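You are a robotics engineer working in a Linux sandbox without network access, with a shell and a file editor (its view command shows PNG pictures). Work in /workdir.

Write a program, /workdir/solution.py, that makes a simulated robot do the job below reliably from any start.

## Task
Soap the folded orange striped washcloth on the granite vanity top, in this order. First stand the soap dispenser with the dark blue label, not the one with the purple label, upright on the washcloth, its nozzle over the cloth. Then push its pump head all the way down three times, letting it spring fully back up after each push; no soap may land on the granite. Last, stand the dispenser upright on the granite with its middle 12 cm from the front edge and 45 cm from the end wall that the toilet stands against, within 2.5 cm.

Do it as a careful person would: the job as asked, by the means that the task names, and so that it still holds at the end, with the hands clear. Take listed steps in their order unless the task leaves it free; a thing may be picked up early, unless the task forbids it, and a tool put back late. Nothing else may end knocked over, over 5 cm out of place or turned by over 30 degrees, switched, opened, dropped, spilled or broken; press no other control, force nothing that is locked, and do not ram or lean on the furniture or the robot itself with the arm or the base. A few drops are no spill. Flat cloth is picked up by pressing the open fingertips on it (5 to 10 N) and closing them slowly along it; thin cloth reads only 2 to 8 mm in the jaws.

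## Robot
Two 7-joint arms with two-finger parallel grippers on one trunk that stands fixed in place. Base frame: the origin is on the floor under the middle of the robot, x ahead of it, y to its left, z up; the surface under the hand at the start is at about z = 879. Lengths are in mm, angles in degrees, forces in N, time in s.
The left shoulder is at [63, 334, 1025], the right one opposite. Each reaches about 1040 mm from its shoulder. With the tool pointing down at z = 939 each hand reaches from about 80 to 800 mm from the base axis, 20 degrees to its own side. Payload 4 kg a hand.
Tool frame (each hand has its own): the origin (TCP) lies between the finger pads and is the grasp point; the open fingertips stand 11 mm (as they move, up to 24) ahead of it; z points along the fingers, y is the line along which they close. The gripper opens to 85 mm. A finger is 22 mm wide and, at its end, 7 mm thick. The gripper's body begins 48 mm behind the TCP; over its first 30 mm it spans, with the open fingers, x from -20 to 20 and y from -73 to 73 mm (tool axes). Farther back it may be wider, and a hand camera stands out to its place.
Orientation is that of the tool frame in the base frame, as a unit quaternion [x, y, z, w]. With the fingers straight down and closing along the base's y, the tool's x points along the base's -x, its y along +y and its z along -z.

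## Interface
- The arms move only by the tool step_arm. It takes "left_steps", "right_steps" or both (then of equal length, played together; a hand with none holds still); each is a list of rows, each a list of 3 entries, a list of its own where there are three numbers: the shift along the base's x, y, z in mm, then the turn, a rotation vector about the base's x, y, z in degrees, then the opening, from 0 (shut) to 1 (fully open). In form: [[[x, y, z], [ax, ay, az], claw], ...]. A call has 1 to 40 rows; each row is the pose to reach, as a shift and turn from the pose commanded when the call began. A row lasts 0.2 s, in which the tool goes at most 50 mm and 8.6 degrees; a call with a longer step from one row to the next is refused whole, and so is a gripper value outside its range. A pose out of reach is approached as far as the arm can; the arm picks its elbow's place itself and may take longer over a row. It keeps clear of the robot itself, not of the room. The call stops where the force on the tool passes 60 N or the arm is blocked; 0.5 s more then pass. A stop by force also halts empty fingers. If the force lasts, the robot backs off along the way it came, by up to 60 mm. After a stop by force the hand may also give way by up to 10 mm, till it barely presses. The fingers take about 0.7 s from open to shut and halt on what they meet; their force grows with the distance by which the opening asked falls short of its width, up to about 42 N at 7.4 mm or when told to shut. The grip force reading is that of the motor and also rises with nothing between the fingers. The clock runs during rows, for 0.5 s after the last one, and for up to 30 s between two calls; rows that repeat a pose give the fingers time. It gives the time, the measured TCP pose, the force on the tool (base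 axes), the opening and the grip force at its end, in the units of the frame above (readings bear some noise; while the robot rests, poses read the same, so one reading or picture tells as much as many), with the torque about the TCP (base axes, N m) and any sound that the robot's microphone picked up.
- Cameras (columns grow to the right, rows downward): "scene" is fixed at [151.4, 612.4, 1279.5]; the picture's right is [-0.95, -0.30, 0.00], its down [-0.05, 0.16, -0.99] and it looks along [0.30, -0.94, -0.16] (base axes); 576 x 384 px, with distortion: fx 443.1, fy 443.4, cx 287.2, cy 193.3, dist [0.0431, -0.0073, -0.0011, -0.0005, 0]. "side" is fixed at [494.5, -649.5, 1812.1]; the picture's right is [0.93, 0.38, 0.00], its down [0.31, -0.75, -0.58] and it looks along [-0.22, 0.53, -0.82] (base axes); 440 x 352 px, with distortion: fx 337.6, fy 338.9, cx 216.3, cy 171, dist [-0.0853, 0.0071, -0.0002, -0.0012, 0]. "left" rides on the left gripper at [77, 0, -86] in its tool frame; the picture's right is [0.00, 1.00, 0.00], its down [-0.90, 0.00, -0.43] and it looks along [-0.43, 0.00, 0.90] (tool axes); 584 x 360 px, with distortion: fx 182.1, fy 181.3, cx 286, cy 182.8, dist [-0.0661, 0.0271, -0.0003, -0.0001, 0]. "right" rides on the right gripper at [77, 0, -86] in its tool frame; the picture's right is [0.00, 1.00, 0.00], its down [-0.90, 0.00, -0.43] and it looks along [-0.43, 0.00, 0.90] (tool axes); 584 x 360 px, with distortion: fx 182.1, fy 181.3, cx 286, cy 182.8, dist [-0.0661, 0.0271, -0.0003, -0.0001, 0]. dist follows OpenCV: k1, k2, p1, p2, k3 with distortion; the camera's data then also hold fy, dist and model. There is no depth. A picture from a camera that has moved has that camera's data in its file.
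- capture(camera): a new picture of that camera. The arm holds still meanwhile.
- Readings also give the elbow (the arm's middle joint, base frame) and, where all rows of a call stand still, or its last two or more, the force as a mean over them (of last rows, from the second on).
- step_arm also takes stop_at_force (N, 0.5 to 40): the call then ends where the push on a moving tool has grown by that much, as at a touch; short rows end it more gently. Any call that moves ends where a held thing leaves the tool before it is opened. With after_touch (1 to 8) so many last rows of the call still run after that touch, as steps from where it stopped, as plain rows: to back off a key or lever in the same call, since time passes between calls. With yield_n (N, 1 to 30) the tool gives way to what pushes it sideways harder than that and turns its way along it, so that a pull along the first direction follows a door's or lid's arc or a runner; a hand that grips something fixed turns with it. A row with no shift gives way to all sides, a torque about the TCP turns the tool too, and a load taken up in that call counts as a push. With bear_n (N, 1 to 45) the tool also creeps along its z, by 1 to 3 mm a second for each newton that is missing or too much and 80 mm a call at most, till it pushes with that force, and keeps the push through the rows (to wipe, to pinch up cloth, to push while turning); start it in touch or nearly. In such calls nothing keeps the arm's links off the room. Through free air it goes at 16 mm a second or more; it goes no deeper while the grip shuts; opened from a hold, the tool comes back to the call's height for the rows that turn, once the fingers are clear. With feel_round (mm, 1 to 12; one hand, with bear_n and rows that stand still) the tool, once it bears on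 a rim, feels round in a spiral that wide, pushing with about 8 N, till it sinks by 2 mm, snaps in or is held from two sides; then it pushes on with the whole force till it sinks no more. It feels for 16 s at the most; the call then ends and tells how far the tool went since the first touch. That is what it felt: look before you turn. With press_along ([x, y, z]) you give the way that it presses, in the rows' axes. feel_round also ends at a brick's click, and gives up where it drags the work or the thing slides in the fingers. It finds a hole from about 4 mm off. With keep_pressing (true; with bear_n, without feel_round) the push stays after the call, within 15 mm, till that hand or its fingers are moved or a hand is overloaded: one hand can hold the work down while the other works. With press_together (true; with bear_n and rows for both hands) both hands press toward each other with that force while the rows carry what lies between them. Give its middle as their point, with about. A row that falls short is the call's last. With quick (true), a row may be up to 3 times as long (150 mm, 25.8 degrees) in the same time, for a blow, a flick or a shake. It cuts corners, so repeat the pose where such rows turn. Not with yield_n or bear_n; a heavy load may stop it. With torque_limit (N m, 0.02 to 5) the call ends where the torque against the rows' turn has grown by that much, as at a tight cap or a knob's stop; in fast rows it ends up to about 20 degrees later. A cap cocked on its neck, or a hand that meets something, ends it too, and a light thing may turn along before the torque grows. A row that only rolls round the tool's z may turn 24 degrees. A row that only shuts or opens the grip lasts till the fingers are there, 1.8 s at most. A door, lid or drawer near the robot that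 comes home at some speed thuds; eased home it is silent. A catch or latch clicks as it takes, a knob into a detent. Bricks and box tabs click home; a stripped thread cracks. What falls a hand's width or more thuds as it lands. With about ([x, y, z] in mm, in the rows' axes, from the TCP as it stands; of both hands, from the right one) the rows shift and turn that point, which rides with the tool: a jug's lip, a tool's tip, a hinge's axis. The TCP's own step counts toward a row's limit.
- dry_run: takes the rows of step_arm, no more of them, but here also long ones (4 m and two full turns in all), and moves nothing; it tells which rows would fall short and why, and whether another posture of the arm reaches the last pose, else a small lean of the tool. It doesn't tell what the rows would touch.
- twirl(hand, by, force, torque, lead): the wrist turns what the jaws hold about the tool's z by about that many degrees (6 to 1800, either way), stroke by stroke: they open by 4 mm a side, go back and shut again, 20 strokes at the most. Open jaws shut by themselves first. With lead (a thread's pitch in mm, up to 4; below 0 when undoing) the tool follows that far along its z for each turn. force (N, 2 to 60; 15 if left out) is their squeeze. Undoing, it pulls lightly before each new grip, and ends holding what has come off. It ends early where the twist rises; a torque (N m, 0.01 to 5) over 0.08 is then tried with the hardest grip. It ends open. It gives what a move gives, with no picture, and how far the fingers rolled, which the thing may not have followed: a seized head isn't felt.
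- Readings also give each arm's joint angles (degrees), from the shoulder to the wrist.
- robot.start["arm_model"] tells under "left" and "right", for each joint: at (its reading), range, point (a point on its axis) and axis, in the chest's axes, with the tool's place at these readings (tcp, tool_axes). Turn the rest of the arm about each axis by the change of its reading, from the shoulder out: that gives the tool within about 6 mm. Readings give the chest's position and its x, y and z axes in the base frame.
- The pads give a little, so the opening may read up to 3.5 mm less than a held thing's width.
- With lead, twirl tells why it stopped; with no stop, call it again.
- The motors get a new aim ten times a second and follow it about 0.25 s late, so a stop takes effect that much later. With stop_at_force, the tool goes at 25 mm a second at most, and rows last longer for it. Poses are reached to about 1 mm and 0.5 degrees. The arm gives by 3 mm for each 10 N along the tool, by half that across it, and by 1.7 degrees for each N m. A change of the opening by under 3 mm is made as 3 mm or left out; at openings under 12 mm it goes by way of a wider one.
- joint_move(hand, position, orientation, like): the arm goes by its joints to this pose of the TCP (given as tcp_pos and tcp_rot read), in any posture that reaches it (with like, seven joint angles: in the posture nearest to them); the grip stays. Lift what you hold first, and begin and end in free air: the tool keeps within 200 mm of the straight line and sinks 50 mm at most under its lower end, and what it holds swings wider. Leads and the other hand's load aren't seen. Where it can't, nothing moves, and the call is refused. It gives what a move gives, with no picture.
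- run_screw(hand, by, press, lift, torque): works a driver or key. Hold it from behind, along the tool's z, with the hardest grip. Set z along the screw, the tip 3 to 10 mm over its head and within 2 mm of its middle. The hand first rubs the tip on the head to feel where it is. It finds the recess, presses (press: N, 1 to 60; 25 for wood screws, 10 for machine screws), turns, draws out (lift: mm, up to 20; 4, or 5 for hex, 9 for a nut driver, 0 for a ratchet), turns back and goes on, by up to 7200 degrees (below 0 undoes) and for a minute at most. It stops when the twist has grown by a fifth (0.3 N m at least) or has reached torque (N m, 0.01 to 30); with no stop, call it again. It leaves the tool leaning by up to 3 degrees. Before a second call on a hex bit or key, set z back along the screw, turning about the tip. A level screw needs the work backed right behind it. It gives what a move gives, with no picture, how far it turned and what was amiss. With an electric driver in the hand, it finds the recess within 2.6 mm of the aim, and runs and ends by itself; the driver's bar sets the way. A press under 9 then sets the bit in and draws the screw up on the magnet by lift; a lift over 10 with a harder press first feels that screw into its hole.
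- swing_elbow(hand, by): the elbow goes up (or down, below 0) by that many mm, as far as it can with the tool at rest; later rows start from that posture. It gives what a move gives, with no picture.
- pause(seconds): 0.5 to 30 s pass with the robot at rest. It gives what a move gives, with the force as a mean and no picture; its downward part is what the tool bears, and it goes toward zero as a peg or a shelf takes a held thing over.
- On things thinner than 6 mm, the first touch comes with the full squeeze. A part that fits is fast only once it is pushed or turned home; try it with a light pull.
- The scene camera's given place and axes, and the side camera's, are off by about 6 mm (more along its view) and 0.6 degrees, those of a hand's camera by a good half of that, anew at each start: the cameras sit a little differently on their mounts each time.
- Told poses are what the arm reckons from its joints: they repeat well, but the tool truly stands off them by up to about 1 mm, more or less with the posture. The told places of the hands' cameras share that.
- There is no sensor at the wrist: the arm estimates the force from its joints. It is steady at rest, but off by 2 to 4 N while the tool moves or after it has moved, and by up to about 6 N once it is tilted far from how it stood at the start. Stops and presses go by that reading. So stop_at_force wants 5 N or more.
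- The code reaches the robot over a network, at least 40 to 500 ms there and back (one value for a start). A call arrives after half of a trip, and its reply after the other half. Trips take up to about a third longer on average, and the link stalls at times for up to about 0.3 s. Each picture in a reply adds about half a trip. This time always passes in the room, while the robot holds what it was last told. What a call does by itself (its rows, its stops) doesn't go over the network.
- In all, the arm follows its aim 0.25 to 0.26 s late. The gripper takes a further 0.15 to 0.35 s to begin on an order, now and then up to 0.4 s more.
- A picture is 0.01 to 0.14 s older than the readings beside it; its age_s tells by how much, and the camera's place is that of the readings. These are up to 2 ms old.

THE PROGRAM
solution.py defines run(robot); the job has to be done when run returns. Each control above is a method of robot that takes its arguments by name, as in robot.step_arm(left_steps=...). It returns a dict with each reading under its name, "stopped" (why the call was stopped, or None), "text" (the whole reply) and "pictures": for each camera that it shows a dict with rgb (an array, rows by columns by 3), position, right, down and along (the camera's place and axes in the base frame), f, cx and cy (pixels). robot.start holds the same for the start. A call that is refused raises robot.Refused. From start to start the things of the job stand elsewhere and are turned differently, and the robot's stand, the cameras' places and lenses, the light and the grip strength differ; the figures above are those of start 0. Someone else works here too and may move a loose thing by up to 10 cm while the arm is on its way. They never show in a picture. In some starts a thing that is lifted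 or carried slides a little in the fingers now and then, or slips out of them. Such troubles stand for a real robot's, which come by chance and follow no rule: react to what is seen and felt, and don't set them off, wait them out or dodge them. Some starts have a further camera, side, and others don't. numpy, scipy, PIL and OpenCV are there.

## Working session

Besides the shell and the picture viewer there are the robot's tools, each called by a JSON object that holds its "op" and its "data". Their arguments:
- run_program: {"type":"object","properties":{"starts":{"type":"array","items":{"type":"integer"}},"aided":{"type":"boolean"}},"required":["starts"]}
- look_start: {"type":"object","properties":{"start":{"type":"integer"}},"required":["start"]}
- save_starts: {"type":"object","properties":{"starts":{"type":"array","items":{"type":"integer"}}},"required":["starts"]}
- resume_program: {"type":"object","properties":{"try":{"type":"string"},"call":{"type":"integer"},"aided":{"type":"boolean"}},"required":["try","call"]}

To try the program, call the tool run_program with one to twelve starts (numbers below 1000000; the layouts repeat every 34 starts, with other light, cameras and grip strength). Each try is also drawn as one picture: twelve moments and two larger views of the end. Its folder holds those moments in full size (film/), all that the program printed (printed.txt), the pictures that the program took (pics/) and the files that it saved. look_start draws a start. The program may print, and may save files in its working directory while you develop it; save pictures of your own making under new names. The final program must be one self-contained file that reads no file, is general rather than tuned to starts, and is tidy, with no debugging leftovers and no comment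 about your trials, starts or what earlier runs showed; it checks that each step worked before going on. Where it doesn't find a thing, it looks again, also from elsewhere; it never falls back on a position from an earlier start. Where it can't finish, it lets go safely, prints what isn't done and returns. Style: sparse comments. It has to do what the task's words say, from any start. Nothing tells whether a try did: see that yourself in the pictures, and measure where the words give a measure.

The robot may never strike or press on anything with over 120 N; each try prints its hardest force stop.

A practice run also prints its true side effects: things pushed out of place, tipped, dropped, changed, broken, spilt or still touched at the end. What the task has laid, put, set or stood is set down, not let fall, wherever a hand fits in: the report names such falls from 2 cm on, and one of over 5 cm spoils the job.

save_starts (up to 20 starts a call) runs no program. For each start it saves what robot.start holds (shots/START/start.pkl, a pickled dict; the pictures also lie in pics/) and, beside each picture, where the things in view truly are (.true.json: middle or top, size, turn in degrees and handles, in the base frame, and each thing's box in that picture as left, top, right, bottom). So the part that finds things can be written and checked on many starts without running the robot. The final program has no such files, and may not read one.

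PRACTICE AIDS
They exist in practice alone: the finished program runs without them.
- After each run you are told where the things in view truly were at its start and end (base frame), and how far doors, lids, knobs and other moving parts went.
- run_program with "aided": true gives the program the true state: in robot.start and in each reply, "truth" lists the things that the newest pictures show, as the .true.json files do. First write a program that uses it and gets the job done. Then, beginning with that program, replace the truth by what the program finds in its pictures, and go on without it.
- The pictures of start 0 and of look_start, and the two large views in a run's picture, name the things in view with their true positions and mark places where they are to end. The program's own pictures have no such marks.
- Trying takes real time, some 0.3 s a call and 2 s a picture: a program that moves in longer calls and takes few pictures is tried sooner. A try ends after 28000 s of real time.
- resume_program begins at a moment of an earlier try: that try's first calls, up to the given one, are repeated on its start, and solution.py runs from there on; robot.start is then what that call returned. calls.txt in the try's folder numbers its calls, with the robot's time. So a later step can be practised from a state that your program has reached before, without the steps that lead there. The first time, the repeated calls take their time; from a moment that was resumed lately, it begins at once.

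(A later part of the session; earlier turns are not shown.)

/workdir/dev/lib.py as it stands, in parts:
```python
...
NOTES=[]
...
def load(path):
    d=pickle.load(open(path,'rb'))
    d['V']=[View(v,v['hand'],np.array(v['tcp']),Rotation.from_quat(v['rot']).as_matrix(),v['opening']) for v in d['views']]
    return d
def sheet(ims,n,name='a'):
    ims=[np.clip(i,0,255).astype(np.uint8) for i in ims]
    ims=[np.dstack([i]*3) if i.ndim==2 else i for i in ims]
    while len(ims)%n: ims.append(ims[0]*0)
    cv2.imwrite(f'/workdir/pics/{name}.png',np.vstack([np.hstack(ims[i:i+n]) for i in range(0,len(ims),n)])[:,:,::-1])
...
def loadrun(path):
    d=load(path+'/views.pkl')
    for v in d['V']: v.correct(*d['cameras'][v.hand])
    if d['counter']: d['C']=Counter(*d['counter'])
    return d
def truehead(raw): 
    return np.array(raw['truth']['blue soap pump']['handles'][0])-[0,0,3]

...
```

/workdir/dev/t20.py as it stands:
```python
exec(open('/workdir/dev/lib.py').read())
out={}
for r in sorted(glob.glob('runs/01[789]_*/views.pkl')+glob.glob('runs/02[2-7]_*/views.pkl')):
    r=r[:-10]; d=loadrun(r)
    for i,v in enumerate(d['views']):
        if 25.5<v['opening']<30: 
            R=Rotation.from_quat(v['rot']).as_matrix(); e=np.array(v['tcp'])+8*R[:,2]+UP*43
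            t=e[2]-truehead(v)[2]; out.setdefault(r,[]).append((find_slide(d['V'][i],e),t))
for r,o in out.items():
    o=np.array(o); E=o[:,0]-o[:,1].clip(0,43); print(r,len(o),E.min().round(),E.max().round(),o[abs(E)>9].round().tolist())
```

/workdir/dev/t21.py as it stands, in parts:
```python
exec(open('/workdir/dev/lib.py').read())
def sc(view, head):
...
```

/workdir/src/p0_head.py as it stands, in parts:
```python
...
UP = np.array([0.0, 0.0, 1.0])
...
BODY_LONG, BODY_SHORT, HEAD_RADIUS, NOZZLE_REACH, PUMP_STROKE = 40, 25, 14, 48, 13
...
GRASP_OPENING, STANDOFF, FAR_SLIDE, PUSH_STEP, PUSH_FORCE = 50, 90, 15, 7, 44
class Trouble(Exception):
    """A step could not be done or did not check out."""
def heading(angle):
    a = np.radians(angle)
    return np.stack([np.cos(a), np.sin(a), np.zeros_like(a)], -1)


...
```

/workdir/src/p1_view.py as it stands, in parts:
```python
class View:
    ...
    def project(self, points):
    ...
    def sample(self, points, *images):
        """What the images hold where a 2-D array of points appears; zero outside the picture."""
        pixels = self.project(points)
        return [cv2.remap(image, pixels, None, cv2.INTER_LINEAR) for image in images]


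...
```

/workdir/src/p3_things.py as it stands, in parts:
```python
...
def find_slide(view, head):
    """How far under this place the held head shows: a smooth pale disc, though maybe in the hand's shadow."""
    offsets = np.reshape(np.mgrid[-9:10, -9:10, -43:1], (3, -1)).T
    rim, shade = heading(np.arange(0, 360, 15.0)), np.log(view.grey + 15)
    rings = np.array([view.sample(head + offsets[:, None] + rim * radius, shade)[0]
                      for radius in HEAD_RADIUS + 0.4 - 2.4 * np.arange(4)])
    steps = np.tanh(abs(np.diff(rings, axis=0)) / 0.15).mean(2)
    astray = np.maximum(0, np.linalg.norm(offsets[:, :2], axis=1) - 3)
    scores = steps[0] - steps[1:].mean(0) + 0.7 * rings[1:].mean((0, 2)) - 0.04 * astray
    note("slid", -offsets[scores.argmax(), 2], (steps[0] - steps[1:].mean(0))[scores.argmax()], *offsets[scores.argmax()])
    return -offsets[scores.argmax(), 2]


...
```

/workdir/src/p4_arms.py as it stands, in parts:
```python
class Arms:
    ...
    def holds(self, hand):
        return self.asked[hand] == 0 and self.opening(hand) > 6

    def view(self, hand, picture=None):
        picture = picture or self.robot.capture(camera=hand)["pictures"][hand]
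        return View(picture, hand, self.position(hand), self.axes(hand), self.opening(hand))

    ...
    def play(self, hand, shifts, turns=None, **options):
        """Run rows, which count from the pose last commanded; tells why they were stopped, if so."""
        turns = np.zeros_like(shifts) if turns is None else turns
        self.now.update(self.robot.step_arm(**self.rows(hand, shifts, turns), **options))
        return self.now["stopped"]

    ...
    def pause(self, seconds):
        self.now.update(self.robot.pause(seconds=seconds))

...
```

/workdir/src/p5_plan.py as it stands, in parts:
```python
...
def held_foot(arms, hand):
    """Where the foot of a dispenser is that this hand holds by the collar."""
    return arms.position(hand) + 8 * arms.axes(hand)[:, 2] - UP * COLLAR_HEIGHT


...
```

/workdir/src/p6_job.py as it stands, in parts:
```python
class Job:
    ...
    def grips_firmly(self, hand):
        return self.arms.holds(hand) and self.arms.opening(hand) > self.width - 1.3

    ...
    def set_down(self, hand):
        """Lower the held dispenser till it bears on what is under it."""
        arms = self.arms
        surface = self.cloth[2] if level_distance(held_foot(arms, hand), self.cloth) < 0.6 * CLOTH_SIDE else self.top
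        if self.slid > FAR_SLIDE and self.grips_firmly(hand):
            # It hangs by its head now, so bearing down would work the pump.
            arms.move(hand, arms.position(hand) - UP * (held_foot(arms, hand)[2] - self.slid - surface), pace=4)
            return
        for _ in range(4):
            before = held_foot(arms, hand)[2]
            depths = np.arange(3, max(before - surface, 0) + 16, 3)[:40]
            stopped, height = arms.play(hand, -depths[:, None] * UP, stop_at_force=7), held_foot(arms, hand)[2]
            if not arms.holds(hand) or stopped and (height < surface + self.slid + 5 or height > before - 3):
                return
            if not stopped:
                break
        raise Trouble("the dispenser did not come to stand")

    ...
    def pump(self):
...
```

```bash
cd /workdir && grep -v capture runs/028_start241/log.txt | cut -c1-200 | sed -n 30,140p
```

```text
   head 2.96 933.52 398.81 1049.79
   nozzle 184.00 2.88 0.28
> choose_grasp [[787.0, 48.0, 898.0]] {'skip': 0}
> watch ['left', [771.0, 250.0, 881.0], [787.0, 48.0, 898.0]] 
25 step_arm left t=42.7 p=[495.3, 432.0, 1240.8] F=[2.7, -0.4, -1.7] o=50.4/0.0 q=[-37, 9, 13, 84, -55, 92, 95] 
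   grasp right 59.55 65 27.83
> pick ['right', 60.0, 65] 
27 step_arm right t=46.1 p=[726.2, 173.6, 1160.2] F=[-1.5, 1.6, -0.1] o=50.4/0.0 q=[5, 51, -56, 57, 19, 26, 24] 
28 step_arm right t=48.2 p=[726.7, 174.4, 1076.6] F=[-0.4, 0.4, 0.3] o=50.4/0.0 q=[3, 56, -55, 66, 20, 14, 26] 
> locate [[771.0, 250.0, 881.0]] 
   cloth 1.09
   cloth 0.98
   soap 0.38
   head 1.55 773.62 250.55 1078.12
   nozzle 170.00 1.93 0.64
   ERR head 3.62 -0.45 1.12 nozzle 0.00 cloth 4.38 2.98
31 step_arm right t=51.5 p=[769.6, 243.5, 1038.6] F=[-0.9, 1.6, 0.8] o=50.4/0.1 q=[14, 66, -53, 47, 21, 20, 28] 
32 step_arm right t=53.0 p=[770.1, 243.5, 1038.8] F=[-0.4, 1.9, 1.3] o=26.8/39.2 q=[14, 66, -53, 47, 21, 20, 28] 
   rel 6.57 1.65 -77.80 -159.58 1.00
> carry ['right', [774.0, 251.0, 880.0], 60.0, 65] 
33 step_arm right t=54.6 p=[769.3, 244.2, 1083.1] F=[0.2, 0.5, -1.5] o=26.8/39.0 q=[16, 63, -52, 42, 20, 26, 26] 
> check_hold ['right'] 
   slid 0 0.85 3 0 0 true 0.7
> carry ['right', [760.0, 172.0, 880.0], 60.0, 65] 
35 step_arm right t=56.6 p=[762.3, 205.4, 1082.2] F=[-0.2, 0.6, -1.4] o=26.8/39.6 q=[10, 60, -54, 51, 20, 22, 28] 
> check_hold ['right'] 
   slid 0 0.83 3 0 0 true 0.8
37 step_arm right t=58.8 p=[757.2, 164.9, 1082.3] F=[-0.9, 1.4, -0.7] o=26.8/39.1 q=[3, 58, -57, 59, 19, 20, 30] 
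> check_hold ['right'] 
   slid 0 0.81 3 0 0 true 0.9
> carry ['right', [774.0, 109.0, 889.0], 44.0, 65] 
39 step_arm right t=60.6 p=[762.1, 134.8, 1081.5] F=[-0.4, 0.8, -1.4] o=26.8/38.6 q=[4, 52, -47, 67, 17, 11, 21] 
> check_hold ['right'] 
   slid 0 0.88 3 0 0 true 1.1
41 step_arm right t=62.4 p=[768.4, 104.7, 1082.2] F=[-0.1, 0.7, -1.2] o=26.8/38.3 q=[8, 46, -34, 73, 13, 4, 12] 
> check_hold ['right'] 
   slid 0 0.82 3 -1 0 true 0.8
> carry ['right', [787.0, 47.0, 898.0], 28.0, 65] 
43 step_arm right t=64.4 p=[775.1, 73.7, 1082.1] F=[-1.0, 0.8, -0.1] o=26.8/38.2 q=[16, 40, -18, 78, 8, -1, 5] 
> check_hold ['right'] 
   slid 0 0.84 3 -1 0 true 0.7
45 step_arm right t=66.4 p=[780.6, 44.0, 1082.2] F=[0.0, 0.1, -2.1] o=26.8/38.7 q=[26, 37, -1, 81, 1, -3, 0] 
> check_hold ['right'] 
   slid 0 0.80 4 -1 0 true 0.8
   cloth 0.97
   cloth 0.97
> set_down ['right'] 
49 step_arm right t=71.0 p=[780.8, 44.4, 1054.8] F=[-1.5, 0.6, 2.9] o=26.8/38.9 q=[26, 39, -1, 83, 1, -7, 0] : the force on the tool changed by as mu
> let_go ['right'] 
50 step_arm right t=72.4 p=[780.4, 43.5, 1054.1] F=[-0.1, 0.7, -0.2] o=50.4/0.1 q=[26, 39, -2, 83, 1, -7, 0] 
   released [785.0, 49.0, 979.0] -132.00 0
51 step_arm right t=74.3 p=[708.3, 5.2, 1092.1] F=[-0.3, 1.1, -0.6] o=50.4/0.1 q=[26, 27, -2, 98, 1, -10, 0] 
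> locate [[787.0, 48.0, 896.0]] 
   cloth 0.97
   cloth 0.97
   soap 0.30
   head 1.59 787.88 47.54 1097.41
   nozzle 140.00 2.12 0.28
   ERR head 2.88 -1.46 2.41 nozzle 2.00 cloth 3.22 3.96
> choose_push ['right'] 
   push left -21.43 40
> watch ['right', [786.0, 48.0, 898.0]] 
56 step_arm right t=78.0 p=[708.3, 5.5, 1159.3] F=[-1.3, 0.3, -0.5] o=50.4/0.0 q=[25, 22, -2, 91, 1, 2, 0] 
57 step_arm right t=80.7 p=[574.1, -164.2, 1239.6] F=[-0.7, 1.2, 0.3] o=50.4/0.0 q=[-37, 10, -47, 80, -22, 58, 43] 
58 step_arm left t=84.9 p=[781.0, 49.9, 1168.1] F=[-1.5, 0.7, -1.1] o=50.4/0.0 q=[24, 39, 9, 42, -9, 60, 4] 
59 step_arm left t=86.6 p=[781.0, 49.8, 1168.2] F=[-1.7, 0.8, -0.9] o=0.0/31.2 q=[24, 39, 9, 42, -9, 60, 4] 
> still_there [] 
   head 1.02 787.54 49.08 1097.41
   head 1.02 787.54 49.08 1097.41
   still 1.02 1.02
   ERR head 2.88 -1.46 2.41 nozzle 2.00 cloth 3.22 3.96
> stroke ['left', -21.0, 40] 
62 step_arm left t=89.0 p=[781.9, 50.4, 1130.6] F=[1.5, 0.4, 0.6] o=0.0/31.2 q=[25, 38, 9, 50, -8, 52, 4] 
63 step_arm left t=90.6 p=[781.9, 50.2, 1123.7] F=[1.3, 1.4, 0.1] o=0.0/29.4 q=[25, 38, 9, 51, -8, 51, 4] 
64 step_arm left t=92.1 p=[782.1, 50.2, 1120.0] F=[1.1, 0.4, 5.2] o=0.0/28.6 q=[25, 38, 9, 52, -8, 50, 4]  PUMP 0.3
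65 step_arm left t=93.7 p=[782.0, 50.3, 1117.1] F=[1.1, 0.4, 7.4] o=0.0/29.4 q=[25, 38, 9, 53, -8, 48, 4]  PUMP 1.9
66 step_arm left t=95.2 p=[782.0, 50.1, 1114.0] F=[0.1, -0.1, 9.9] o=0.0/29.3 q=[25, 38, 9, 55, -8, 47, 4]  PUMP 3.8
67 step_arm left t=96.8 p=[782.2, 49.9, 1110.8] F=[0.8, -1.1, 13.4] o=0.0/29.1 q=[25, 37, 9, 56, -8, 46, 5]  PUMP 5.9
68 step_arm left t=98.4 p=[782.0, 49.2, 1108.7] F=[0.1, -0.7, 16.2] o=0.0/28.7 q=[25, 37, 9, 57, -8, 45, 5]  PUMP 7.7
69 step_arm left t=99.9 p=[783.1, 49.2, 1106.1] F=[-0.5, -0.4, 20.5] o=0.0/28.5 q=[25, 37, 8, 58, -8, 44, 5]  PUMP 9.8
70 step_arm left t=101.5 p=[783.1, 49.5, 1103.2] F=[-0.6, -0.7, 24.3] o=0.0/29.2 q=[25, 37, 8, 59, -9, 42, 5]  PUMP 12.0
71 step_arm left t=103.0 p=[783.5, 49.0, 1101.9] F=[-1.5, -1.0, 28.3] o=0.0/29.1 q=[25, 37, 8, 60, -9, 41, 5]  PUMP 13.0
72 step_arm left t=105.5 p=[786.5, 46.4, 1112.8] F=[-0.1, 1.6, 8.7] o=0.0/28.8 q=[25, 36, 8, 62, -8, 37, 5] the force on the tool changed by as much PUMP 3.9
   stroke 19.79 True [0.0, 6.9, 10.6, 13.5, 16.6, 19.8, 21.9, 24.5, 27.4, 28.7] [0.0, 0.0, 5.0, 7.0, 9.0, 13.0, 16.0, 20.0, 24.0, 28.0]
73 step_arm left t=108.2 p=[786.8, 47.7, 1169.9] F=[0.8, 0.7, -0.8] o=0.0/30.9 q=[25, 36, 8, 50, -8, 50, 4]  PUMP -0.0
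74 step_arm left t=109.2 p=[781.6, 50.4, 1167.3] F=[0.5, 1.3, 1.5] o=0.0/31.4 q=[24, 39, 8, 42, -8, 60, 4] 
75 pause right t=111.4 p=[573.9, -164.1, 1239.7] F=[-1.7, 0.7, 0.3] o=50.4/0.1 q=[-37, 10, -47, 80, -22, 58, 43] 
> still_there [] 
   head 1.06 787.68 47.36 1097.41
   head 1.06 787.68 47.36 1097.41
   still 1.06 1.06
   ERR head 2.88 0.54 2.41 nozzle 2.00 cloth 3.22 3.96
> stroke ['left', -21.0, 40] 
78 step_arm left t=113.8 p=[780.7, 49.7, 1131.5] F=[-0.8, -1.1, 0.6] o=0.0/31.2 q=[24, 38, 8, 50, -8, 52, 4] 
79 step_arm left t=115.4 p=[780.9, 49.8, 1124.2] F=[-0.8, -0.5, 0.4] o=0.0/31.7 q=[24, 38, 8, 51, -8, 51, 4] 
80 step_arm left t=116.9 p=[781.5, 49.6, 1120.3] F=[-0.7, 0.0, 3.3] o=0.0/28.8 q=[24, 38, 8, 52, -8, 50, 4] 
81 step_arm left t=118.5 p=[781.1, 49.8, 1117.3] F=[0.1, 0.2, 5.5] o=0.0/29.2 q=[24, 38, 8, 53, -8, 49, 4]  PUMP 1.8
82 step_arm left t=120.0 p=[781.3, 49.9, 1114.4] F=[0.7, 0.4, 8.7] o=0.0/28.9 q=[24, 38, 8, 54, -8, 48, 4]  PUMP 3.7
83 step_arm left t=121.6 p=[781.5, 49.6, 1111.6] F=[0.3, 0.5, 11.9] o=0.0/29.1 q=[24, 38, 8, 55, -8, 46, 5]  PUMP 5.6
84 step_arm left t=123.2 p=[782.1, 49.5, 1108.9] F=[0.9, -0.3, 14.6] o=0.0/28.8 q=[24, 37, 8, 56, -8, 45, 5]  PUMP 7.7
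85 step_arm left t=124.7 p=[782.1, 49.5, 1106.1] F=[0.9, -0.1, 19.1] o=0.0/28.7 q=[24, 37, 7, 57, -8, 44, 5]  PUMP 9.7
86 step_arm left t=126.3 p=[782.5, 49.7, 1103.6] F=[1.0, -0.8, 22.4] o=0.0/29.1 q=[24, 37, 7, 58, -8, 42, 5]  PUMP 11.9
87 step_arm left t=128.3 p=[784.9, 49.1, 1111.8] F=[1.0, -0.7, 10.7] o=0.0/29.3 q=[24, 36, 7, 59, -8, 41, 5] the arm was blocked; the commanded pose  PUMP 5.1
!! ['stops so far: 1', 'stopped in row 4 (left hand): the arm was blocked; the commanded pose is now the measured one']
   stroke 16.99 False [0.0, 7.3, 11.2, 14.2, 17.1, 19.9, 22.6, 25.4, 27.9] [0.0, 0.0, 3.0, 5.0, 8.0, 11.0, 14.0, 18.0, 22.0]
88 step_arm left t=131.1 p=[784.3, 49.4, 1164.0] F=[-0.6, -0.9, -2.2] o=0.0/30.9 q=[24, 37, 8, 48, -7, 53, 4]  PUMP -0.0
!! ['stops so far: 1']
89 step_arm left t=132.0 p=[780.8, 50.9, 1168.5] F=[0.2, 0.1, -1.6] o=0.0/31.4 q=[24, 39, 8, 41, -7, 60, 3] 
!! ['stops so far: 1']
> withdraw [] 
```

View /workdir/runs/028_start37/film.png

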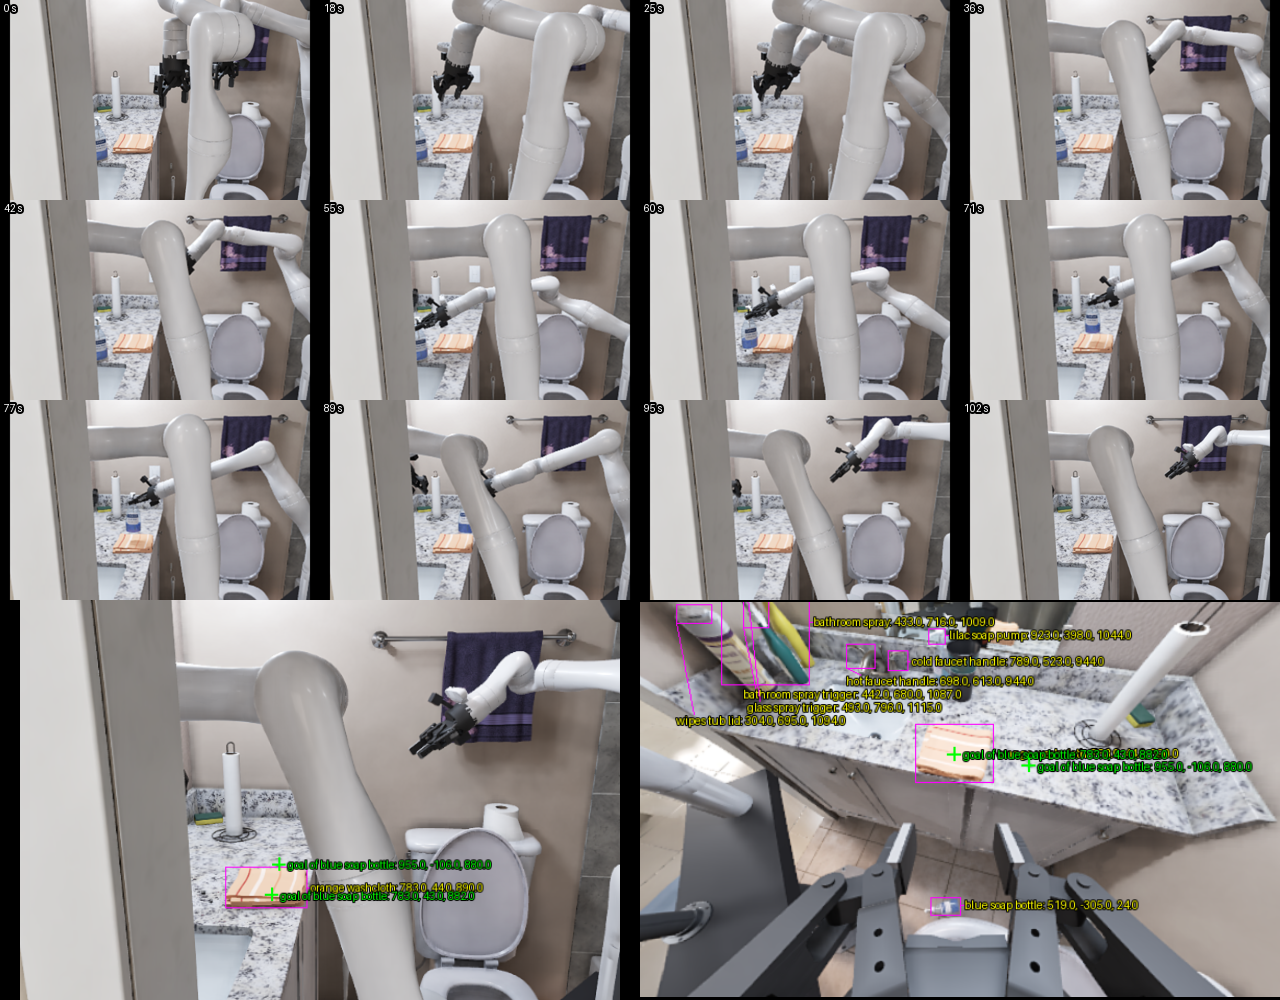

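```bash
cd /workdir && grep -l bear_n dev/*.py; grep -n -B2 -A6 bear_n dev/e*.py | cut -c1-220 | head -60; echo; for r in 028_start140 019_start207 018_start139 017_start105; do echo $r; grep -h "^   stroke\|^   push" runs/$r/log.txt | cut -c1-200; done; echo; grep -A12 "set_down" runs/017_start78/log.txt | grep -v capture | cut -c1-190 | head -50
```

```text
028_start140
   push right 43.79 0
   stroke 20.16 True [0.0, 7.1, 11.6, 15.8, 19.6, 23.6, 27.0, 28.9, 29.2] [0.0, 0.0, 6.0, 10.0, 15.0, 22.0, 27.0, 36.0, 48.0]
   stroke 21.04 True [0.0, 6.8, 11.7, 15.8, 19.5, 23.2, 26.7, 28.9, 29.4] [0.0, 1.0, 6.0, 11.0, 16.0, 22.0, 28.0, 38.0, 51.0]
   stroke 21.80 True [0.0, 6.6, 11.1, 15.8, 19.4, 23.4, 26.8, 29.1, 29.9] [0.0, 1.0, 6.0, 11.0, 16.0, 23.0, 29.0, 38.0, 48.0]
019_start207
   push left -21.51 40
   stroke 19.89 True [0.0, 7.3, 11.0, 14.1, 16.8, 19.6, 22.3, 24.6, 27.0, 29.5] [0.0, 0.0, 4.0, 8.0, 10.0, 13.0, 16.0, 21.0, 24.0, 27.0]
   stroke 20.85 True [0.0, 7.4, 11.7, 14.7, 17.8, 20.6, 23.0, 25.3, 27.8, 30.4] [0.0, 1.0, 4.0, 6.0, 10.0, 13.0, 16.0, 21.0, 26.0, 29.0]
   stroke 18.50 True [0.0, 6.7, 11.6, 14.4, 17.4, 19.9, 22.6, 25.4, 27.5, 29.9] [0.0, 0.0, 3.0, 5.0, 9.0, 12.0, 15.0, 19.0, 22.0, 27.0]
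018_start139
   push left -21.71 40
   stroke 19.77 True [0.0, 7.2, 10.7, 13.9, 16.9, 19.7, 22.6, 25.2, 27.8, 29.4] [0.0, 0.0, 4.0, 7.0, 11.0, 14.0, 18.0, 21.0, 24.0, 29.0]
   stroke 20.06 True [0.0, 7.4, 11.3, 14.0, 17.2, 20.1, 22.9, 25.1, 27.8, 29.6] [0.0, 0.0, 4.0, 7.0, 10.0, 14.0, 17.0, 20.0, 24.0, 28.0]
   stroke 19.75 True [0.0, 7.4, 10.9, 14.0, 17.3, 19.9, 22.5, 25.2, 27.8, 29.3] [0.0, 0.0, 4.0, 7.0, 10.0, 13.0, 16.0, 20.0, 23.0, 26.0]
017_start105
   push left -21.80 40
   stroke 18.40 True [0.0, 7.0, 11.2, 14.7, 18.2, 22.1, 25.5, 28.1, 28.9] [0.0, 0.0, 3.0, 7.0, 8.0, 12.0, 14.0, 18.0, 24.0]
   stroke 16.53 True [0.0, 6.8, 11.7, 15.4, 18.8, 22.3, 25.8, 28.6, 29.2] [0.0, 0.0, 2.0, 4.0, 9.0, 10.0, 14.0, 17.0, 22.0]
   stroke 17.60 True [0.0, 6.7, 10.1, 14.1, 18.0, 21.3, 24.7, 27.5, 28.3] [0.0, 0.0, 2.0, 4.0, 9.0, 12.0, 15.0, 17.0, 22.0]

> set_down ['right', 898.0] 
70 step_arm right t=73.7 p=[336.4, -126.5, 1080.1] F=[1.5, 1.7, 2.3] o=26.4/34.6 q=[9, -8, 6, 121, -43, 62, 94]  the force on the tool changed by as muc
!! moved orange washcloth [-9.0, -22.0, -214.0] yaw None>None tilt None
71 step_arm right t=75.0 p=[335.9, -127.4, 1079.6] F=[1.3, 1.5, 4.8] o=26.4/35.4 q=[9, -8, 6, 121, -43, 62, 95]  the force on the tool changed by as muc PUMP 0.5
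> let_go ['right'] 
72 step_arm right t=77.5 p=[335.8, -127.8, 1080.1] F=[2.4, 2.7, 0.4] o=50.0/0.1 q=[9, -8, 7, 121, -43, 63, 95]  PUMP -0.0
   released [333.0, -122.0, 961.0] -158.00 0
73 step_arm right t=79.3 p=[324.3, -183.2, 1146.5] F=[2.3, 2.9, 0.6] o=50.0/0.1 q=[5, -12, 14, 112, -38, 80, 93] 
> locate [[337.0, -121.0, 898.0]] 
   cloth 0.22
   soap 0.21
```

```bash
cd /workdir && cat > dev/t22.py <<'E'
exec(open('/workdir/dev/lib.py').read())
d=loadrun(sys.argv[1]); ims=[]
for i,v in enumerate(d['views']):
    if 25.5<v['opening']<30:
        V=d['V'][i]; R=Rotation.from_quat(v['rot']).as_matrix(); e=np.array(v['tcp'])+8*R[:,2]+UP*43
        s=find_slide(V,e); off=np.array(NOTES[-1][3:],float)
        c=V.project(e-UP*20).astype(int); im=np.ascontiguousarray(V.rgb)
        x0,y0=max(c[0]-80,0),max(c[1]-80,0)
        im=cv2.resize(im[y0:y0+160,x0:x0+160],(320,320),interpolation=cv2.INTER_CUBIC)
        for p in V.project(e+off+HEAD_RADIUS*heading(np.arange(0,360,30.))): cv2.circle(im,tuple(((p-[x0,y0])*2+.5).astype(int)),1,(255,0,0),-1)
        cv2.putText(im,f'{i} {s} true {e[2]-truehead(v)[2]:.0f}',(5,20),0,0.6,(0,160,0),2); ims.append(im)
sheet(ims[int(sys.argv[2]):int(sys.argv[3])],4)
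E
python3 dev/t22.py runs/028_start37 4 12
```

```text
(no output)
```

View /workdir/pics/a.png

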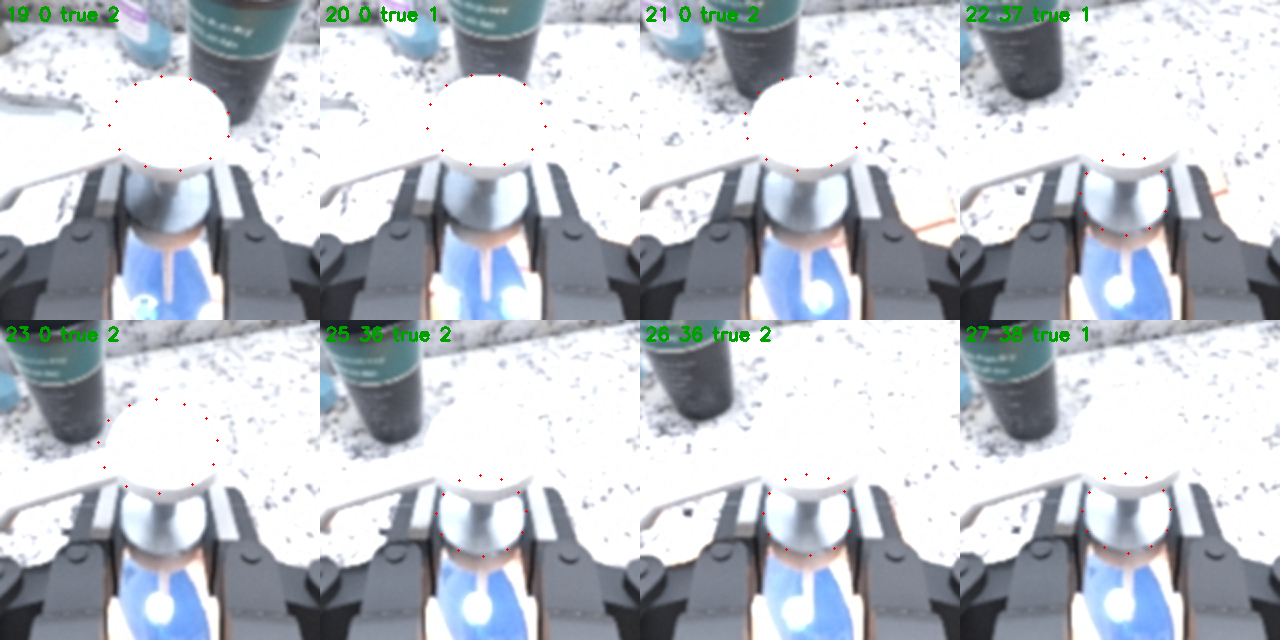

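```bash
cd /workdir && for r in runs/02[0-7]_* runs/019_start207; do echo == $r; grep -A6 "> set_down" $r/log.txt | grep -v capture | grep "set_down\|PUMP\|force on\|released" | sed 's/q=\[[^]]*\]//' | cut -c1-170 | head -14; done; echo; echo multi-descents; for f in runs/01[5-9]_*/log.txt runs/028*/log.txt; do awk -v f=$f '/> set_down/{n=0;on=1;next} /> let_go/{if(on&&n>1)print f,n;on=0} on&&/step_arm/{n++}' $f; done; grep -c "> set_down" runs/01[5-9]_*/log.txt | awk -F: '{s+=$2} END{print s}'
```

```text
== runs/020_start207
> set_down ['right', 879.0] 
   released [931.0, -82.0, 962.0] -142.00 2
== runs/021_start207
> set_down ['right', 879.0] 
   released [930.0, -77.0, 964.0] -135.00 12
34 step_arm right t=297.9 p=[947.5, -108.4, 1056.2] F=[4.6, 0.3, 2.7] o=50.5/0.0   the force on the tool changed by as muc
== runs/022_start103
> set_down ['right', 879.0] 
   released [341.0, -293.0, 961.0] -160.00 1
> set_down ['right', 879.0] 
64 step_arm right t=293.3 p=[346.9, -303.5, 1041.7] F=[-0.5, 0.1, -0.1] o=26.4/37.9  : the force on the tool changed by as mu
   released [350.0, -299.0, 961.0] -161.00 0
> set_down ['right', 898.0] 
   released [324.0, -68.0, 979.0] 149.00 2
> set_down ['right', 898.0] 
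131 step_arm right t=361.3 p=[331.6, -75.6, 1059.0] F=[1.3, 0.8, 1.9] o=27.5/37.4  : the force on the tool changed by as mu
   released [341.0, -48.0, 979.0] -173.00 1
> set_down ['right', 898.0] 
162 step_arm right t=389.2 p=[332.3, -75.8, 1057.7] F=[-0.6, 0.4, 3.6] o=26.4/37.3  : the force on the tool changed by as mu
   released [334.0, -72.0, 979.0] -164.00 1
> set_down ['right', 879.0] 
== runs/023_start207
> set_down ['right', 879.0] 
   released [930.0, -77.0, 964.0] -135.00 12
== runs/024_start207
== runs/025_start207
> set_down ['right', 879.0] 
   released [950.0, -88.0, 975.0] -128.00 8
== runs/026_start207
> set_down ['right', 879.0] 
== runs/027_start207
> set_down ['right', 881.0] 
31 step_arm right t=290.6 p=[920.3, -83.4, 1068.8] F=[2.5, -2.5, -0.4] o=14.5/38.6  : the force on the tool changed by as mu
32 step_arm right t=292.2 p=[919.9, -83.6, 1068.9] F=[2.8, -2.4, 0.7] o=13.9/38.5   the force on the tool changed by as muc
   released [924.0, -63.0, 963.0] 130.00 6
> set_down ['right', 879.0] 
55 step_arm right t=316.7 p=[947.8, -107.4, 1041.3] F=[1.3, -2.2, 1.2] o=26.7/38.7  : the force on the tool changed by as mu
   released [952.0, -102.0, 961.0] 126.00 0
== runs/019_start207
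> set_down ['right', 899.0] 
50 step_arm right t=61.4 p=[778.2, 43.2, 1056.0] F=[0.2, 0.7, 3.0] o=26.4/39.7  : the force on the tool changed by as mu
   released [786.0, 47.0, 980.0] -112.00 0
> set_down ['right', 881.0] 
   released [969.0, -90.0, 964.0] -124.00 3
> set_down ['right', 881.0] 
185 step_arm right t=351.7 p=[948.9, -110.7, 1046.1] F=[1.5, -2.3, 1.1] o=26.4/39.0  : the force on the tool changed by as mu
   released [958.0, -109.0, 961.0] -157.00 0

multi-descents
runs/017_start78/log.txt 2
runs/017_start80/log.txt 2
56
```

```bash
cd /workdir && grep -A4 "> set_down" runs/017_start80/log.txt | cut -c1-190; cat > dev/t23.py <<'E'
exec(open('/workdir/dev/lib.py').read())
offsets = np.reshape(np.mgrid[-9:10, -9:10, -43:1], (3, -1)).T
def feats(view, head):
    rim, shade = heading(np.arange(0, 360, 15.0)), np.log(view.grey + 15)
    rings = np.array([view.sample(head + offsets[:, None] + rim * radius, shade)[0] for radius in HEAD_RADIUS + 0.4 - 2.4 * np.arange(6)])
    steps = np.tanh(abs(np.diff(rings, axis=0)) / 0.15).mean(2)
    around = np.tanh(abs(rings[1:] - np.roll(rings[1:], 1, 2)) / 0.15).mean((0, 2))
    return np.array([steps[0], steps[1:3].mean(0), steps[1:].mean(0), rings[1:4].mean((0, 2)), rings[1:].mean((0,2)), rings[1:].std((0, 2)), around], np.float16)
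out=[]
for r in sorted(glob.glob('runs/01[789]_*/views.pkl')+glob.glob('runs/02[2-8]_*/views.pkl')):
    r=r[:-10]; d=loadrun(r)
    for i,v in enumerate(d['views']):
        if 25.5<v['opening']<30: 
            R=Rotation.from_quat(v['rot']).as_matrix(); e=np.array(v['tcp'])+8*R[:,2]+UP*43
            out.append((r,i,e[2]-truehead(v)[2],feats(d['V'][i],e)))
pickle.dump(out,open('/tmp/feats.pkl','wb'))
E
time python3 dev/t23.py; cat > dev/t24.py <<'E'
import pickle,numpy as np,itertools
out=pickle.load(open('/tmp/feats.pkl','rb'))
offsets = np.reshape(np.mgrid[-9:10, -9:10, -43:1], (3, -1)).T
astray=np.maximum(0,np.linalg.norm(offsets[:,:2],axis=1)-3)
def ev(w,p):
    m=[]
    for r,i,t,F in out:
        s=np.array(w,np.float32)@F.astype(np.float32)-p*astray; good=abs(-offsets[:,2]-np.clip(t,0,43))<=8
        m.append((round(float(s[good].max()-s[~good].max()),2),r[5:],i,round(t)))
    return sorted(m)
for w in ([1,-1,0,.7,0,0,0],[1,0,-1,0,.7,0,0],[1,0,-1,0,.7,-1,0],[1,0,-1,0,.7,-2,0],[1,0,-2,0,.7,0,0],[1,0,-1,0,.7,0,-1],[1,0,-2,0,1,0,-1],[1,0,-1,0,1,-1,-1],[1,0,-1,0,1.5,0,0],[1,0,-2,0,1.5,0,0]):
    m=ev(w,.04); print(w,len(m),sum(x[0]<0 for x in m),sum(x[0]<0.05 for x in m),m[:4])
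E
python3 dev/t24.py
```

```text
> set_down ['right', 898.0] 
67 step_arm right t=80.3 p=[336.3, -77.2, 1063.8] F=[2.5, -2.0, 4.4] o=26.4/44.4 q=[-4, -7, -17, 123, -48, 52, 88] : the force on the tool changed by as mu
68 step_arm right t=81.6 p=[336.7, -77.9, 1063.1] F=[2.9, -0.7, 3.9] o=26.4/44.2 q=[-4, -7, -17, 124, -48, 52, 88]  the force on the tool changed by as muc
> let_go ['right'] 
69 step_arm right t=83.3 p=[336.7, -77.9, 1062.8] F=[2.9, -2.2, 2.7] o=50.4/0.0 q=[-4, -7, -17, 124, -48, 52, 88] 
--
> set_down ['right', 880.0] 
134 step_arm right t=168.8 p=[345.3, -303.4, 1042.1] F=[1.3, -2.4, 0.3] o=26.8/43.2 q=[13, -17, 40, 133, -35, 54, 94] : the force on the tool changed by as mu
> let_go ['right'] 
135 step_arm right t=170.0 p=[345.2, -303.4, 1042.0] F=[1.2, -2.5, 0.4] o=50.4/0.1 q=[13, -17, 40, 133, -35, 54, 94] 
   released [350.0, -298.0, 961.0] -148.00 0
[1, -1, 0, 0.7, 0, 0, 0] 484 5 8 [(-0.13, '028_start37', 26, 2), (-0.08, '028_start37', 29, 2), (-0.07, '028_start37', 27, 1), (-0.05, '028_start37', 25, 2)]
[1, 0, -1, 0, 0.7, 0, 0] 484 5 11 [(-0.08, '018_start83', 13, 0), (-0.05, '028_start88', 12, -1), (-0.03, '018_start78', 14, -2), (-0.02, '018_start83', 15, 0)]
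[1, 0, -1, 0, 0.7, -1, 0] 484 14 23 [(-0.27, '018_start83', 13, 0), (-0.23, '028_start88', 12, -1), (-0.21, '018_start78', 14, -2), (-0.2, '019_start86', 12, 0)]
[1, 0, -1, 0, 0.7, -2, 0] 484 27 34 [(-0.46, '018_start83', 13, 0), (-0.44, '028_start88', 12, -1), (-0.39, '018_start78', 14, -2), (-0.38, '019_start86', 12, 0)]
[1, 0, -2, 0, 0.7, 0, 0] 484 20 31 [(-0.23, '018_start83', 13, 0), (-0.21, '018_start78', 14, -2), (-0.19, '019_start104', 13, -1), (-0.17, '028_start88', 12, -1)]
[1, 0, -1, 0, 0.7, 0, -1] 484 21 28 [(-0.33, '018_start83', 13, 0), (-0.25, '019_start86', 12, 0), (-0.23, '018_start78', 14, -2), (-0.23, '028_start88', 12, -1)]
[1, 0, -2, 0, 1, 0, -1] 484 36 47 [(-0.56, '018_start83', 13, 0), (-0.46, '028_start88', 12, -1), (-0.43, '018_start78', 16, -2), (-0.42, '018_start78', 14, -2)]
[1, 0, -1, 0, 1, -1, -1] 484 33 41 [(-0.59, '018_start83', 13, 0), (-0.52, '028_start88', 12, -1), (-0.5, '019_start86', 12, 0), (-0.47, '018_start83', 15, 0)]
[1, 0, -1, 0, 1.5, 0, 0] 484 15 23 [(-0.3, '018_start83', 13, 0), (-0.24, '019_start86', 12, 0), (-0.24, '028_start88', 12, -1), (-0.21, '018_start78', 14, -2)]
[1, 0, -2, 0, 1.5, 0, 0] 484 29 41 [(-0.45, '018_start83', 13, 0), (-0.39, '028_start88', 12, -1), (-0.37, '018_start78', 14, -2), (-0.33, '018_start78', 16, -2)]
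real	1m0.838s
user	1m1.522s
sys	0m1.712s
```

```bash
cd /workdir && cat > dev/t24.py <<'E'
import pickle,numpy as np,itertools
out=pickle.load(open('/tmp/feats.pkl','rb'))
offsets = np.reshape(np.mgrid[-9:10, -9:10, -43:1], (3, -1)).T
astray=np.maximum(0,np.linalg.norm(offsets[:,:2],axis=1)-3)
def ev(w,p,q):
    m=[]
    for r,i,t,F in out:
        s=np.array(w,np.float32)@F.astype(np.float32)-p*astray+q*offsets[:,2]; good=abs(-offsets[:,2]-np.clip(t,0,43))<=8
        m.append((round(float(s[good].max()-s[~good].max()),2),r[5:],i,round(t)))
    return sorted(m)
for w in ([1,-1,0,.7,0,0,0],[1,-.5,-.5,.7,0,0,0],[1,0,-1,0,.7,0,0]):
  for q in (0,.002,.003,.004,.005):
    m=ev(w,.04,q); print(w,q,sum(x[0]<0 for x in m),'still',[x[0] for x in m if x[3]<8][:6],'slid',[(x[0],x[3]) for x in m if x[3]>=8][:8])
print(sum(x[3]>=8 for x in m))
E
python3 dev/t24.py
```

```text
[1, -1, 0, 0.7, 0, 0, 0] 0 5 still [-0.13, -0.08, -0.07, -0.05, -0.01, 0.02] slid [(0.06, 28), (0.09, 28), (0.1, 28), (0.1, 28), (0.1, 28), (0.1, 46), (0.11, 46), (0.11, 28)]
[1, -1, 0, 0.7, 0, 0, 0] 0.002 2 still [-0.07, -0.01, 0.01, 0.02, 0.04, 0.05] slid [(0.02, 46), (0.07, 28), (0.09, 46), (0.1, 28), (0.1, 46), (0.1, 46), (0.1, 46), (0.11, 28)]
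[1, -1, 0, 0.7, 0, 0, 0] 0.003 2 still [-0.04, 0.03, 0.04, 0.05, 0.05, 0.06] slid [(-0.02, 46), (0.07, 46), (0.08, 28), (0.09, 46), (0.09, 46), (0.09, 46), (0.1, 28), (0.1, 46)]
[1, -1, 0, 0.7, 0, 0, 0] 0.004 1 still [-0.0, 0.05, 0.06, 0.06, 0.06, 0.08] slid [(-0.06, 46), (0.06, 46), (0.08, 46), (0.08, 46), (0.08, 28), (0.08, 46), (0.08, 46), (0.08, 46)]
[1, -1, 0, 0.7, 0, 0, 0] 0.005 1 still [0.03, 0.05, 0.06, 0.07, 0.09, 0.09] slid [(-0.1, 46), (0.04, 46), (0.04, 46), (0.04, 46), (0.05, 46), (0.05, 45), (0.06, 46), (0.07, 46)]
[1, -0.5, -0.5, 0.7, 0, 0, 0] 0 2 still [-0.02, -0.02, 0.03, 0.03, 0.03, 0.04] slid [(0.07, 28), (0.09, 28), (0.1, 28), (0.1, 28), (0.11, 46), (0.11, 28), (0.11, 28), (0.12, 46)]
[1, -0.5, -0.5, 0.7, 0, 0, 0] 0.002 0 still [0.04, 0.04, 0.05, 0.05, 0.07, 0.08] slid [(0.07, 28), (0.09, 46), (0.1, 28), (0.1, 28), (0.1, 46), (0.1, 46), (0.1, 46), (0.11, 46)]
[1, -0.5, -0.5, 0.7, 0, 0, 0] 0.003 0 still [0.05, 0.05, 0.07, 0.08, 0.09, 0.09] slid [(0.07, 46), (0.08, 46), (0.08, 28), (0.09, 28), (0.09, 28), (0.09, 46), (0.09, 46), (0.09, 46)]
[1, -0.5, -0.5, 0.7, 0, 0, 0] 0.004 0 still [0.05, 0.06, 0.08, 0.08, 0.09, 0.09] slid [(0.03, 46), (0.07, 46), (0.08, 28), (0.08, 28), (0.08, 46), (0.08, 46), (0.08, 28), (0.09, 46)]
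[1, -0.5, -0.5, 0.7, 0, 0, 0] 0.005 1 still [0.06, 0.06, 0.08, 0.09, 0.09, 0.1] slid [(-0.01, 46), (0.05, 46), (0.07, 28), (0.07, 28), (0.07, 46), (0.07, 46), (0.08, 46), (0.08, 46)]
[1, 0, -1, 0, 0.7, 0, 0] 0 5 still [-0.08, -0.05, -0.03, -0.02, -0.02, 0.0] slid [(0.07, 46), (0.07, 46), (0.07, 28), (0.08, 46), (0.08, 46), (0.08, 45), (0.09, 28), (0.09, 28)]
[1, 0, -1, 0, 0.7, 0, 0] 0.002 1 still [-0.01, 0.01, 0.02, 0.03, 0.04, 0.05] slid [(0.05, 46), (0.05, 46), (0.06, 46), (0.06, 46), (0.06, 45), (0.07, 28), (0.07, 46), (0.07, 46)]
[1, 0, -1, 0, 0.7, 0, 0] 0.003 0 still [0.02, 0.04, 0.04, 0.05, 0.05, 0.06] slid [(0.04, 46), (0.04, 46), (0.05, 46), (0.05, 46), (0.06, 28), (0.06, 46), (0.06, 46), (0.06, 46)]
[1, 0, -1, 0, 0.7, 0, 0] 0.004 0 still [0.05, 0.06, 0.06, 0.06, 0.07, 0.07] slid [(0.02, 46), (0.03, 46), (0.04, 46), (0.04, 46), (0.05, 28), (0.05, 46), (0.05, 46), (0.05, 46)]
[1, 0, -1, 0, 0.7, 0, 0] 0.005 0 still [0.06, 0.06, 0.06, 0.08, 0.09, 0.09] slid [(0.01, 46), (0.02, 46), (0.03, 28), (0.03, 46), (0.04, 46), (0.04, 46), (0.04, 46), (0.04, 46)]
55
```

```bash
cd /workdir && python3 - <<'E'
p='src/p3_things.py'; s=open(p).read()
s=s.replace("HEAD_RADIUS + 0.4 - 2.4 * np.arange(4)","HEAD_RADIUS + 0.4 - 2.4 * np.arange(5)")
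s=s.replace("""    astray = np.maximum(0, np.linalg.norm(offsets[:, :2], axis=1) - 3)
    scores = steps[0] - steps[1:].mean(0) + 0.7 * rings[1:].mean((0, 2)) - 0.04 * astray
""","""    unlikely = 0.04 * np.maximum(0, np.linalg.norm(offsets[:, :2], axis=1) - 3) - 0.003 * offsets[:, 2]
    scores = steps[0] - steps[1:].mean(0) + 0.7 * rings[1:].mean((0, 2)) - unlikely
""")
open(p,'w').write(s)
p='src/p6_job.py'; s=open(p).read()
old=s[s.index("        if self.slid > FAR_SLIDE and self.grips_firmly(hand):"):s.index("        raise Trouble(\"the dispenser did not come to stand\")")]
new='''        # One that has slid far hangs by its head, where a brisk touch would work the pump.
        row = 1.5 if self.slid > FAR_SLIDE else 3
        for _ in range(5):
            before = held_foot(arms, hand)[2]
            depths = np.arange(row, max(before - surface, 0) + 16, row)[:40]
            stopped, height = arms.play(hand, -depths[:, None] * UP, stop_at_force=7), held_foot(arms, hand)[2]
            if not arms.holds(hand) or stopped and (height < surface + self.slid + 5 or height > before - 3):
                return
            if height < surface - 10:
                break
'''
s=s.replace(old,new); open(p,'w').write(s)
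E
sed -i 's/02\[2-7\]/02[2-8]/' dev/t20.py; python3 dev/t20.py | tail -22
cat > solution.py <<'E'
import numpy as np
def run(robot):
    def show(tag, r):
        p = [t['now'] for t in r.get('truth', []) if t['name'] == 'blue soap pump']
        b = [(t['centre'], t['tilt']) for t in r.get('truth', []) if t['name'] == 'blue soap bottle']
        print(tag, r['time_s'], r['left_tcp_pos'], r['left_force'], p, b, [x for x in r['text'].split('\n') if x and not x.startswith(('left_', 'right_', 'chest', 'time_s'))])
    def rows(z): return [[[0, 0, float(d)], [0, 0, 0], 0] for d in z]
    def up(r, z): 
        return robot.step_arm(left_steps=[[list(map(float, (np.array([781.9, 50.4, z]) - r['left_tcp_pos']) * k)), [0, 0, 0], 0] for k in np.linspace(.1, 1, 10)])
    r = robot.start; show('start', r)
    r = robot.step_arm(left_steps=rows(-np.arange(3, 91, 3)), stop_at_force=40); show('push40', r)
    r = up(r, 1160); show('up', r); r = up(r, 1126); show('near', r)
    r = robot.step_arm(left_steps=rows([0] * 10), bear_n=44, press_along=[0, 0, -1]); show('bear', r)
    r = up(r, 1160); show('up', r); r = up(r, 1126); show('near', r)
    r = robot.step_arm(left_steps=rows([0] * 15), bear_n=44, press_along=[0, 0, -1], keep_pressing=True); show('bear keep', r)
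    r = robot.pause(seconds=1); show('pause', r)
    r = up(r, 1160); show('up', r)
E
sed -n 58,66p runs/028_start241/calls.txt | cut -c1-150
```

```text
runs/018_start80 24 -1.0 5.0 []
runs/018_start82 23 0.0 5.0 []
runs/018_start83 24 -1.0 6.0 []
runs/018_start84 23 -1.0 3.0 []
runs/019_start102 18 -1.0 3.0 []
runs/019_start103 20 -1.0 3.0 []
runs/019_start104 21 -1.0 2.0 []
runs/019_start107 22 -1.0 1.0 []
runs/019_start207 21 -5.0 -1.0 []
runs/019_start86 25 -1.0 5.0 []
runs/022_start103 77 -2.0 5.0 []
runs/023_start207 3 -4.0 -2.0 []
runs/024_start207 3 -3.0 -3.0 []
runs/025_start207 7 -4.0 -1.0 []
runs/026_start207 3 -3.0 -3.0 []
runs/027_start207 16 -3.0 0.0 []
runs/028_start140 24 -3.0 2.0 []
runs/028_start241 8 -2.0 -1.0 []
runs/028_start37 13 -2.0 -1.0 []
runs/028_start85 23 -1.0 5.0 []
runs/028_start87 22 -0.0 5.0 []
runs/028_start88 21 -0.0 4.0 []
58 84.9 s step_arm
59 86.6 s step_arm
60 86.9 s capture
61 87.3 s capture
62 89.0 s step_arm
63 90.6 s step_arm
64 92.1 s step_arm
65 93.7 s step_arm
66 95.2 s step_arm
```

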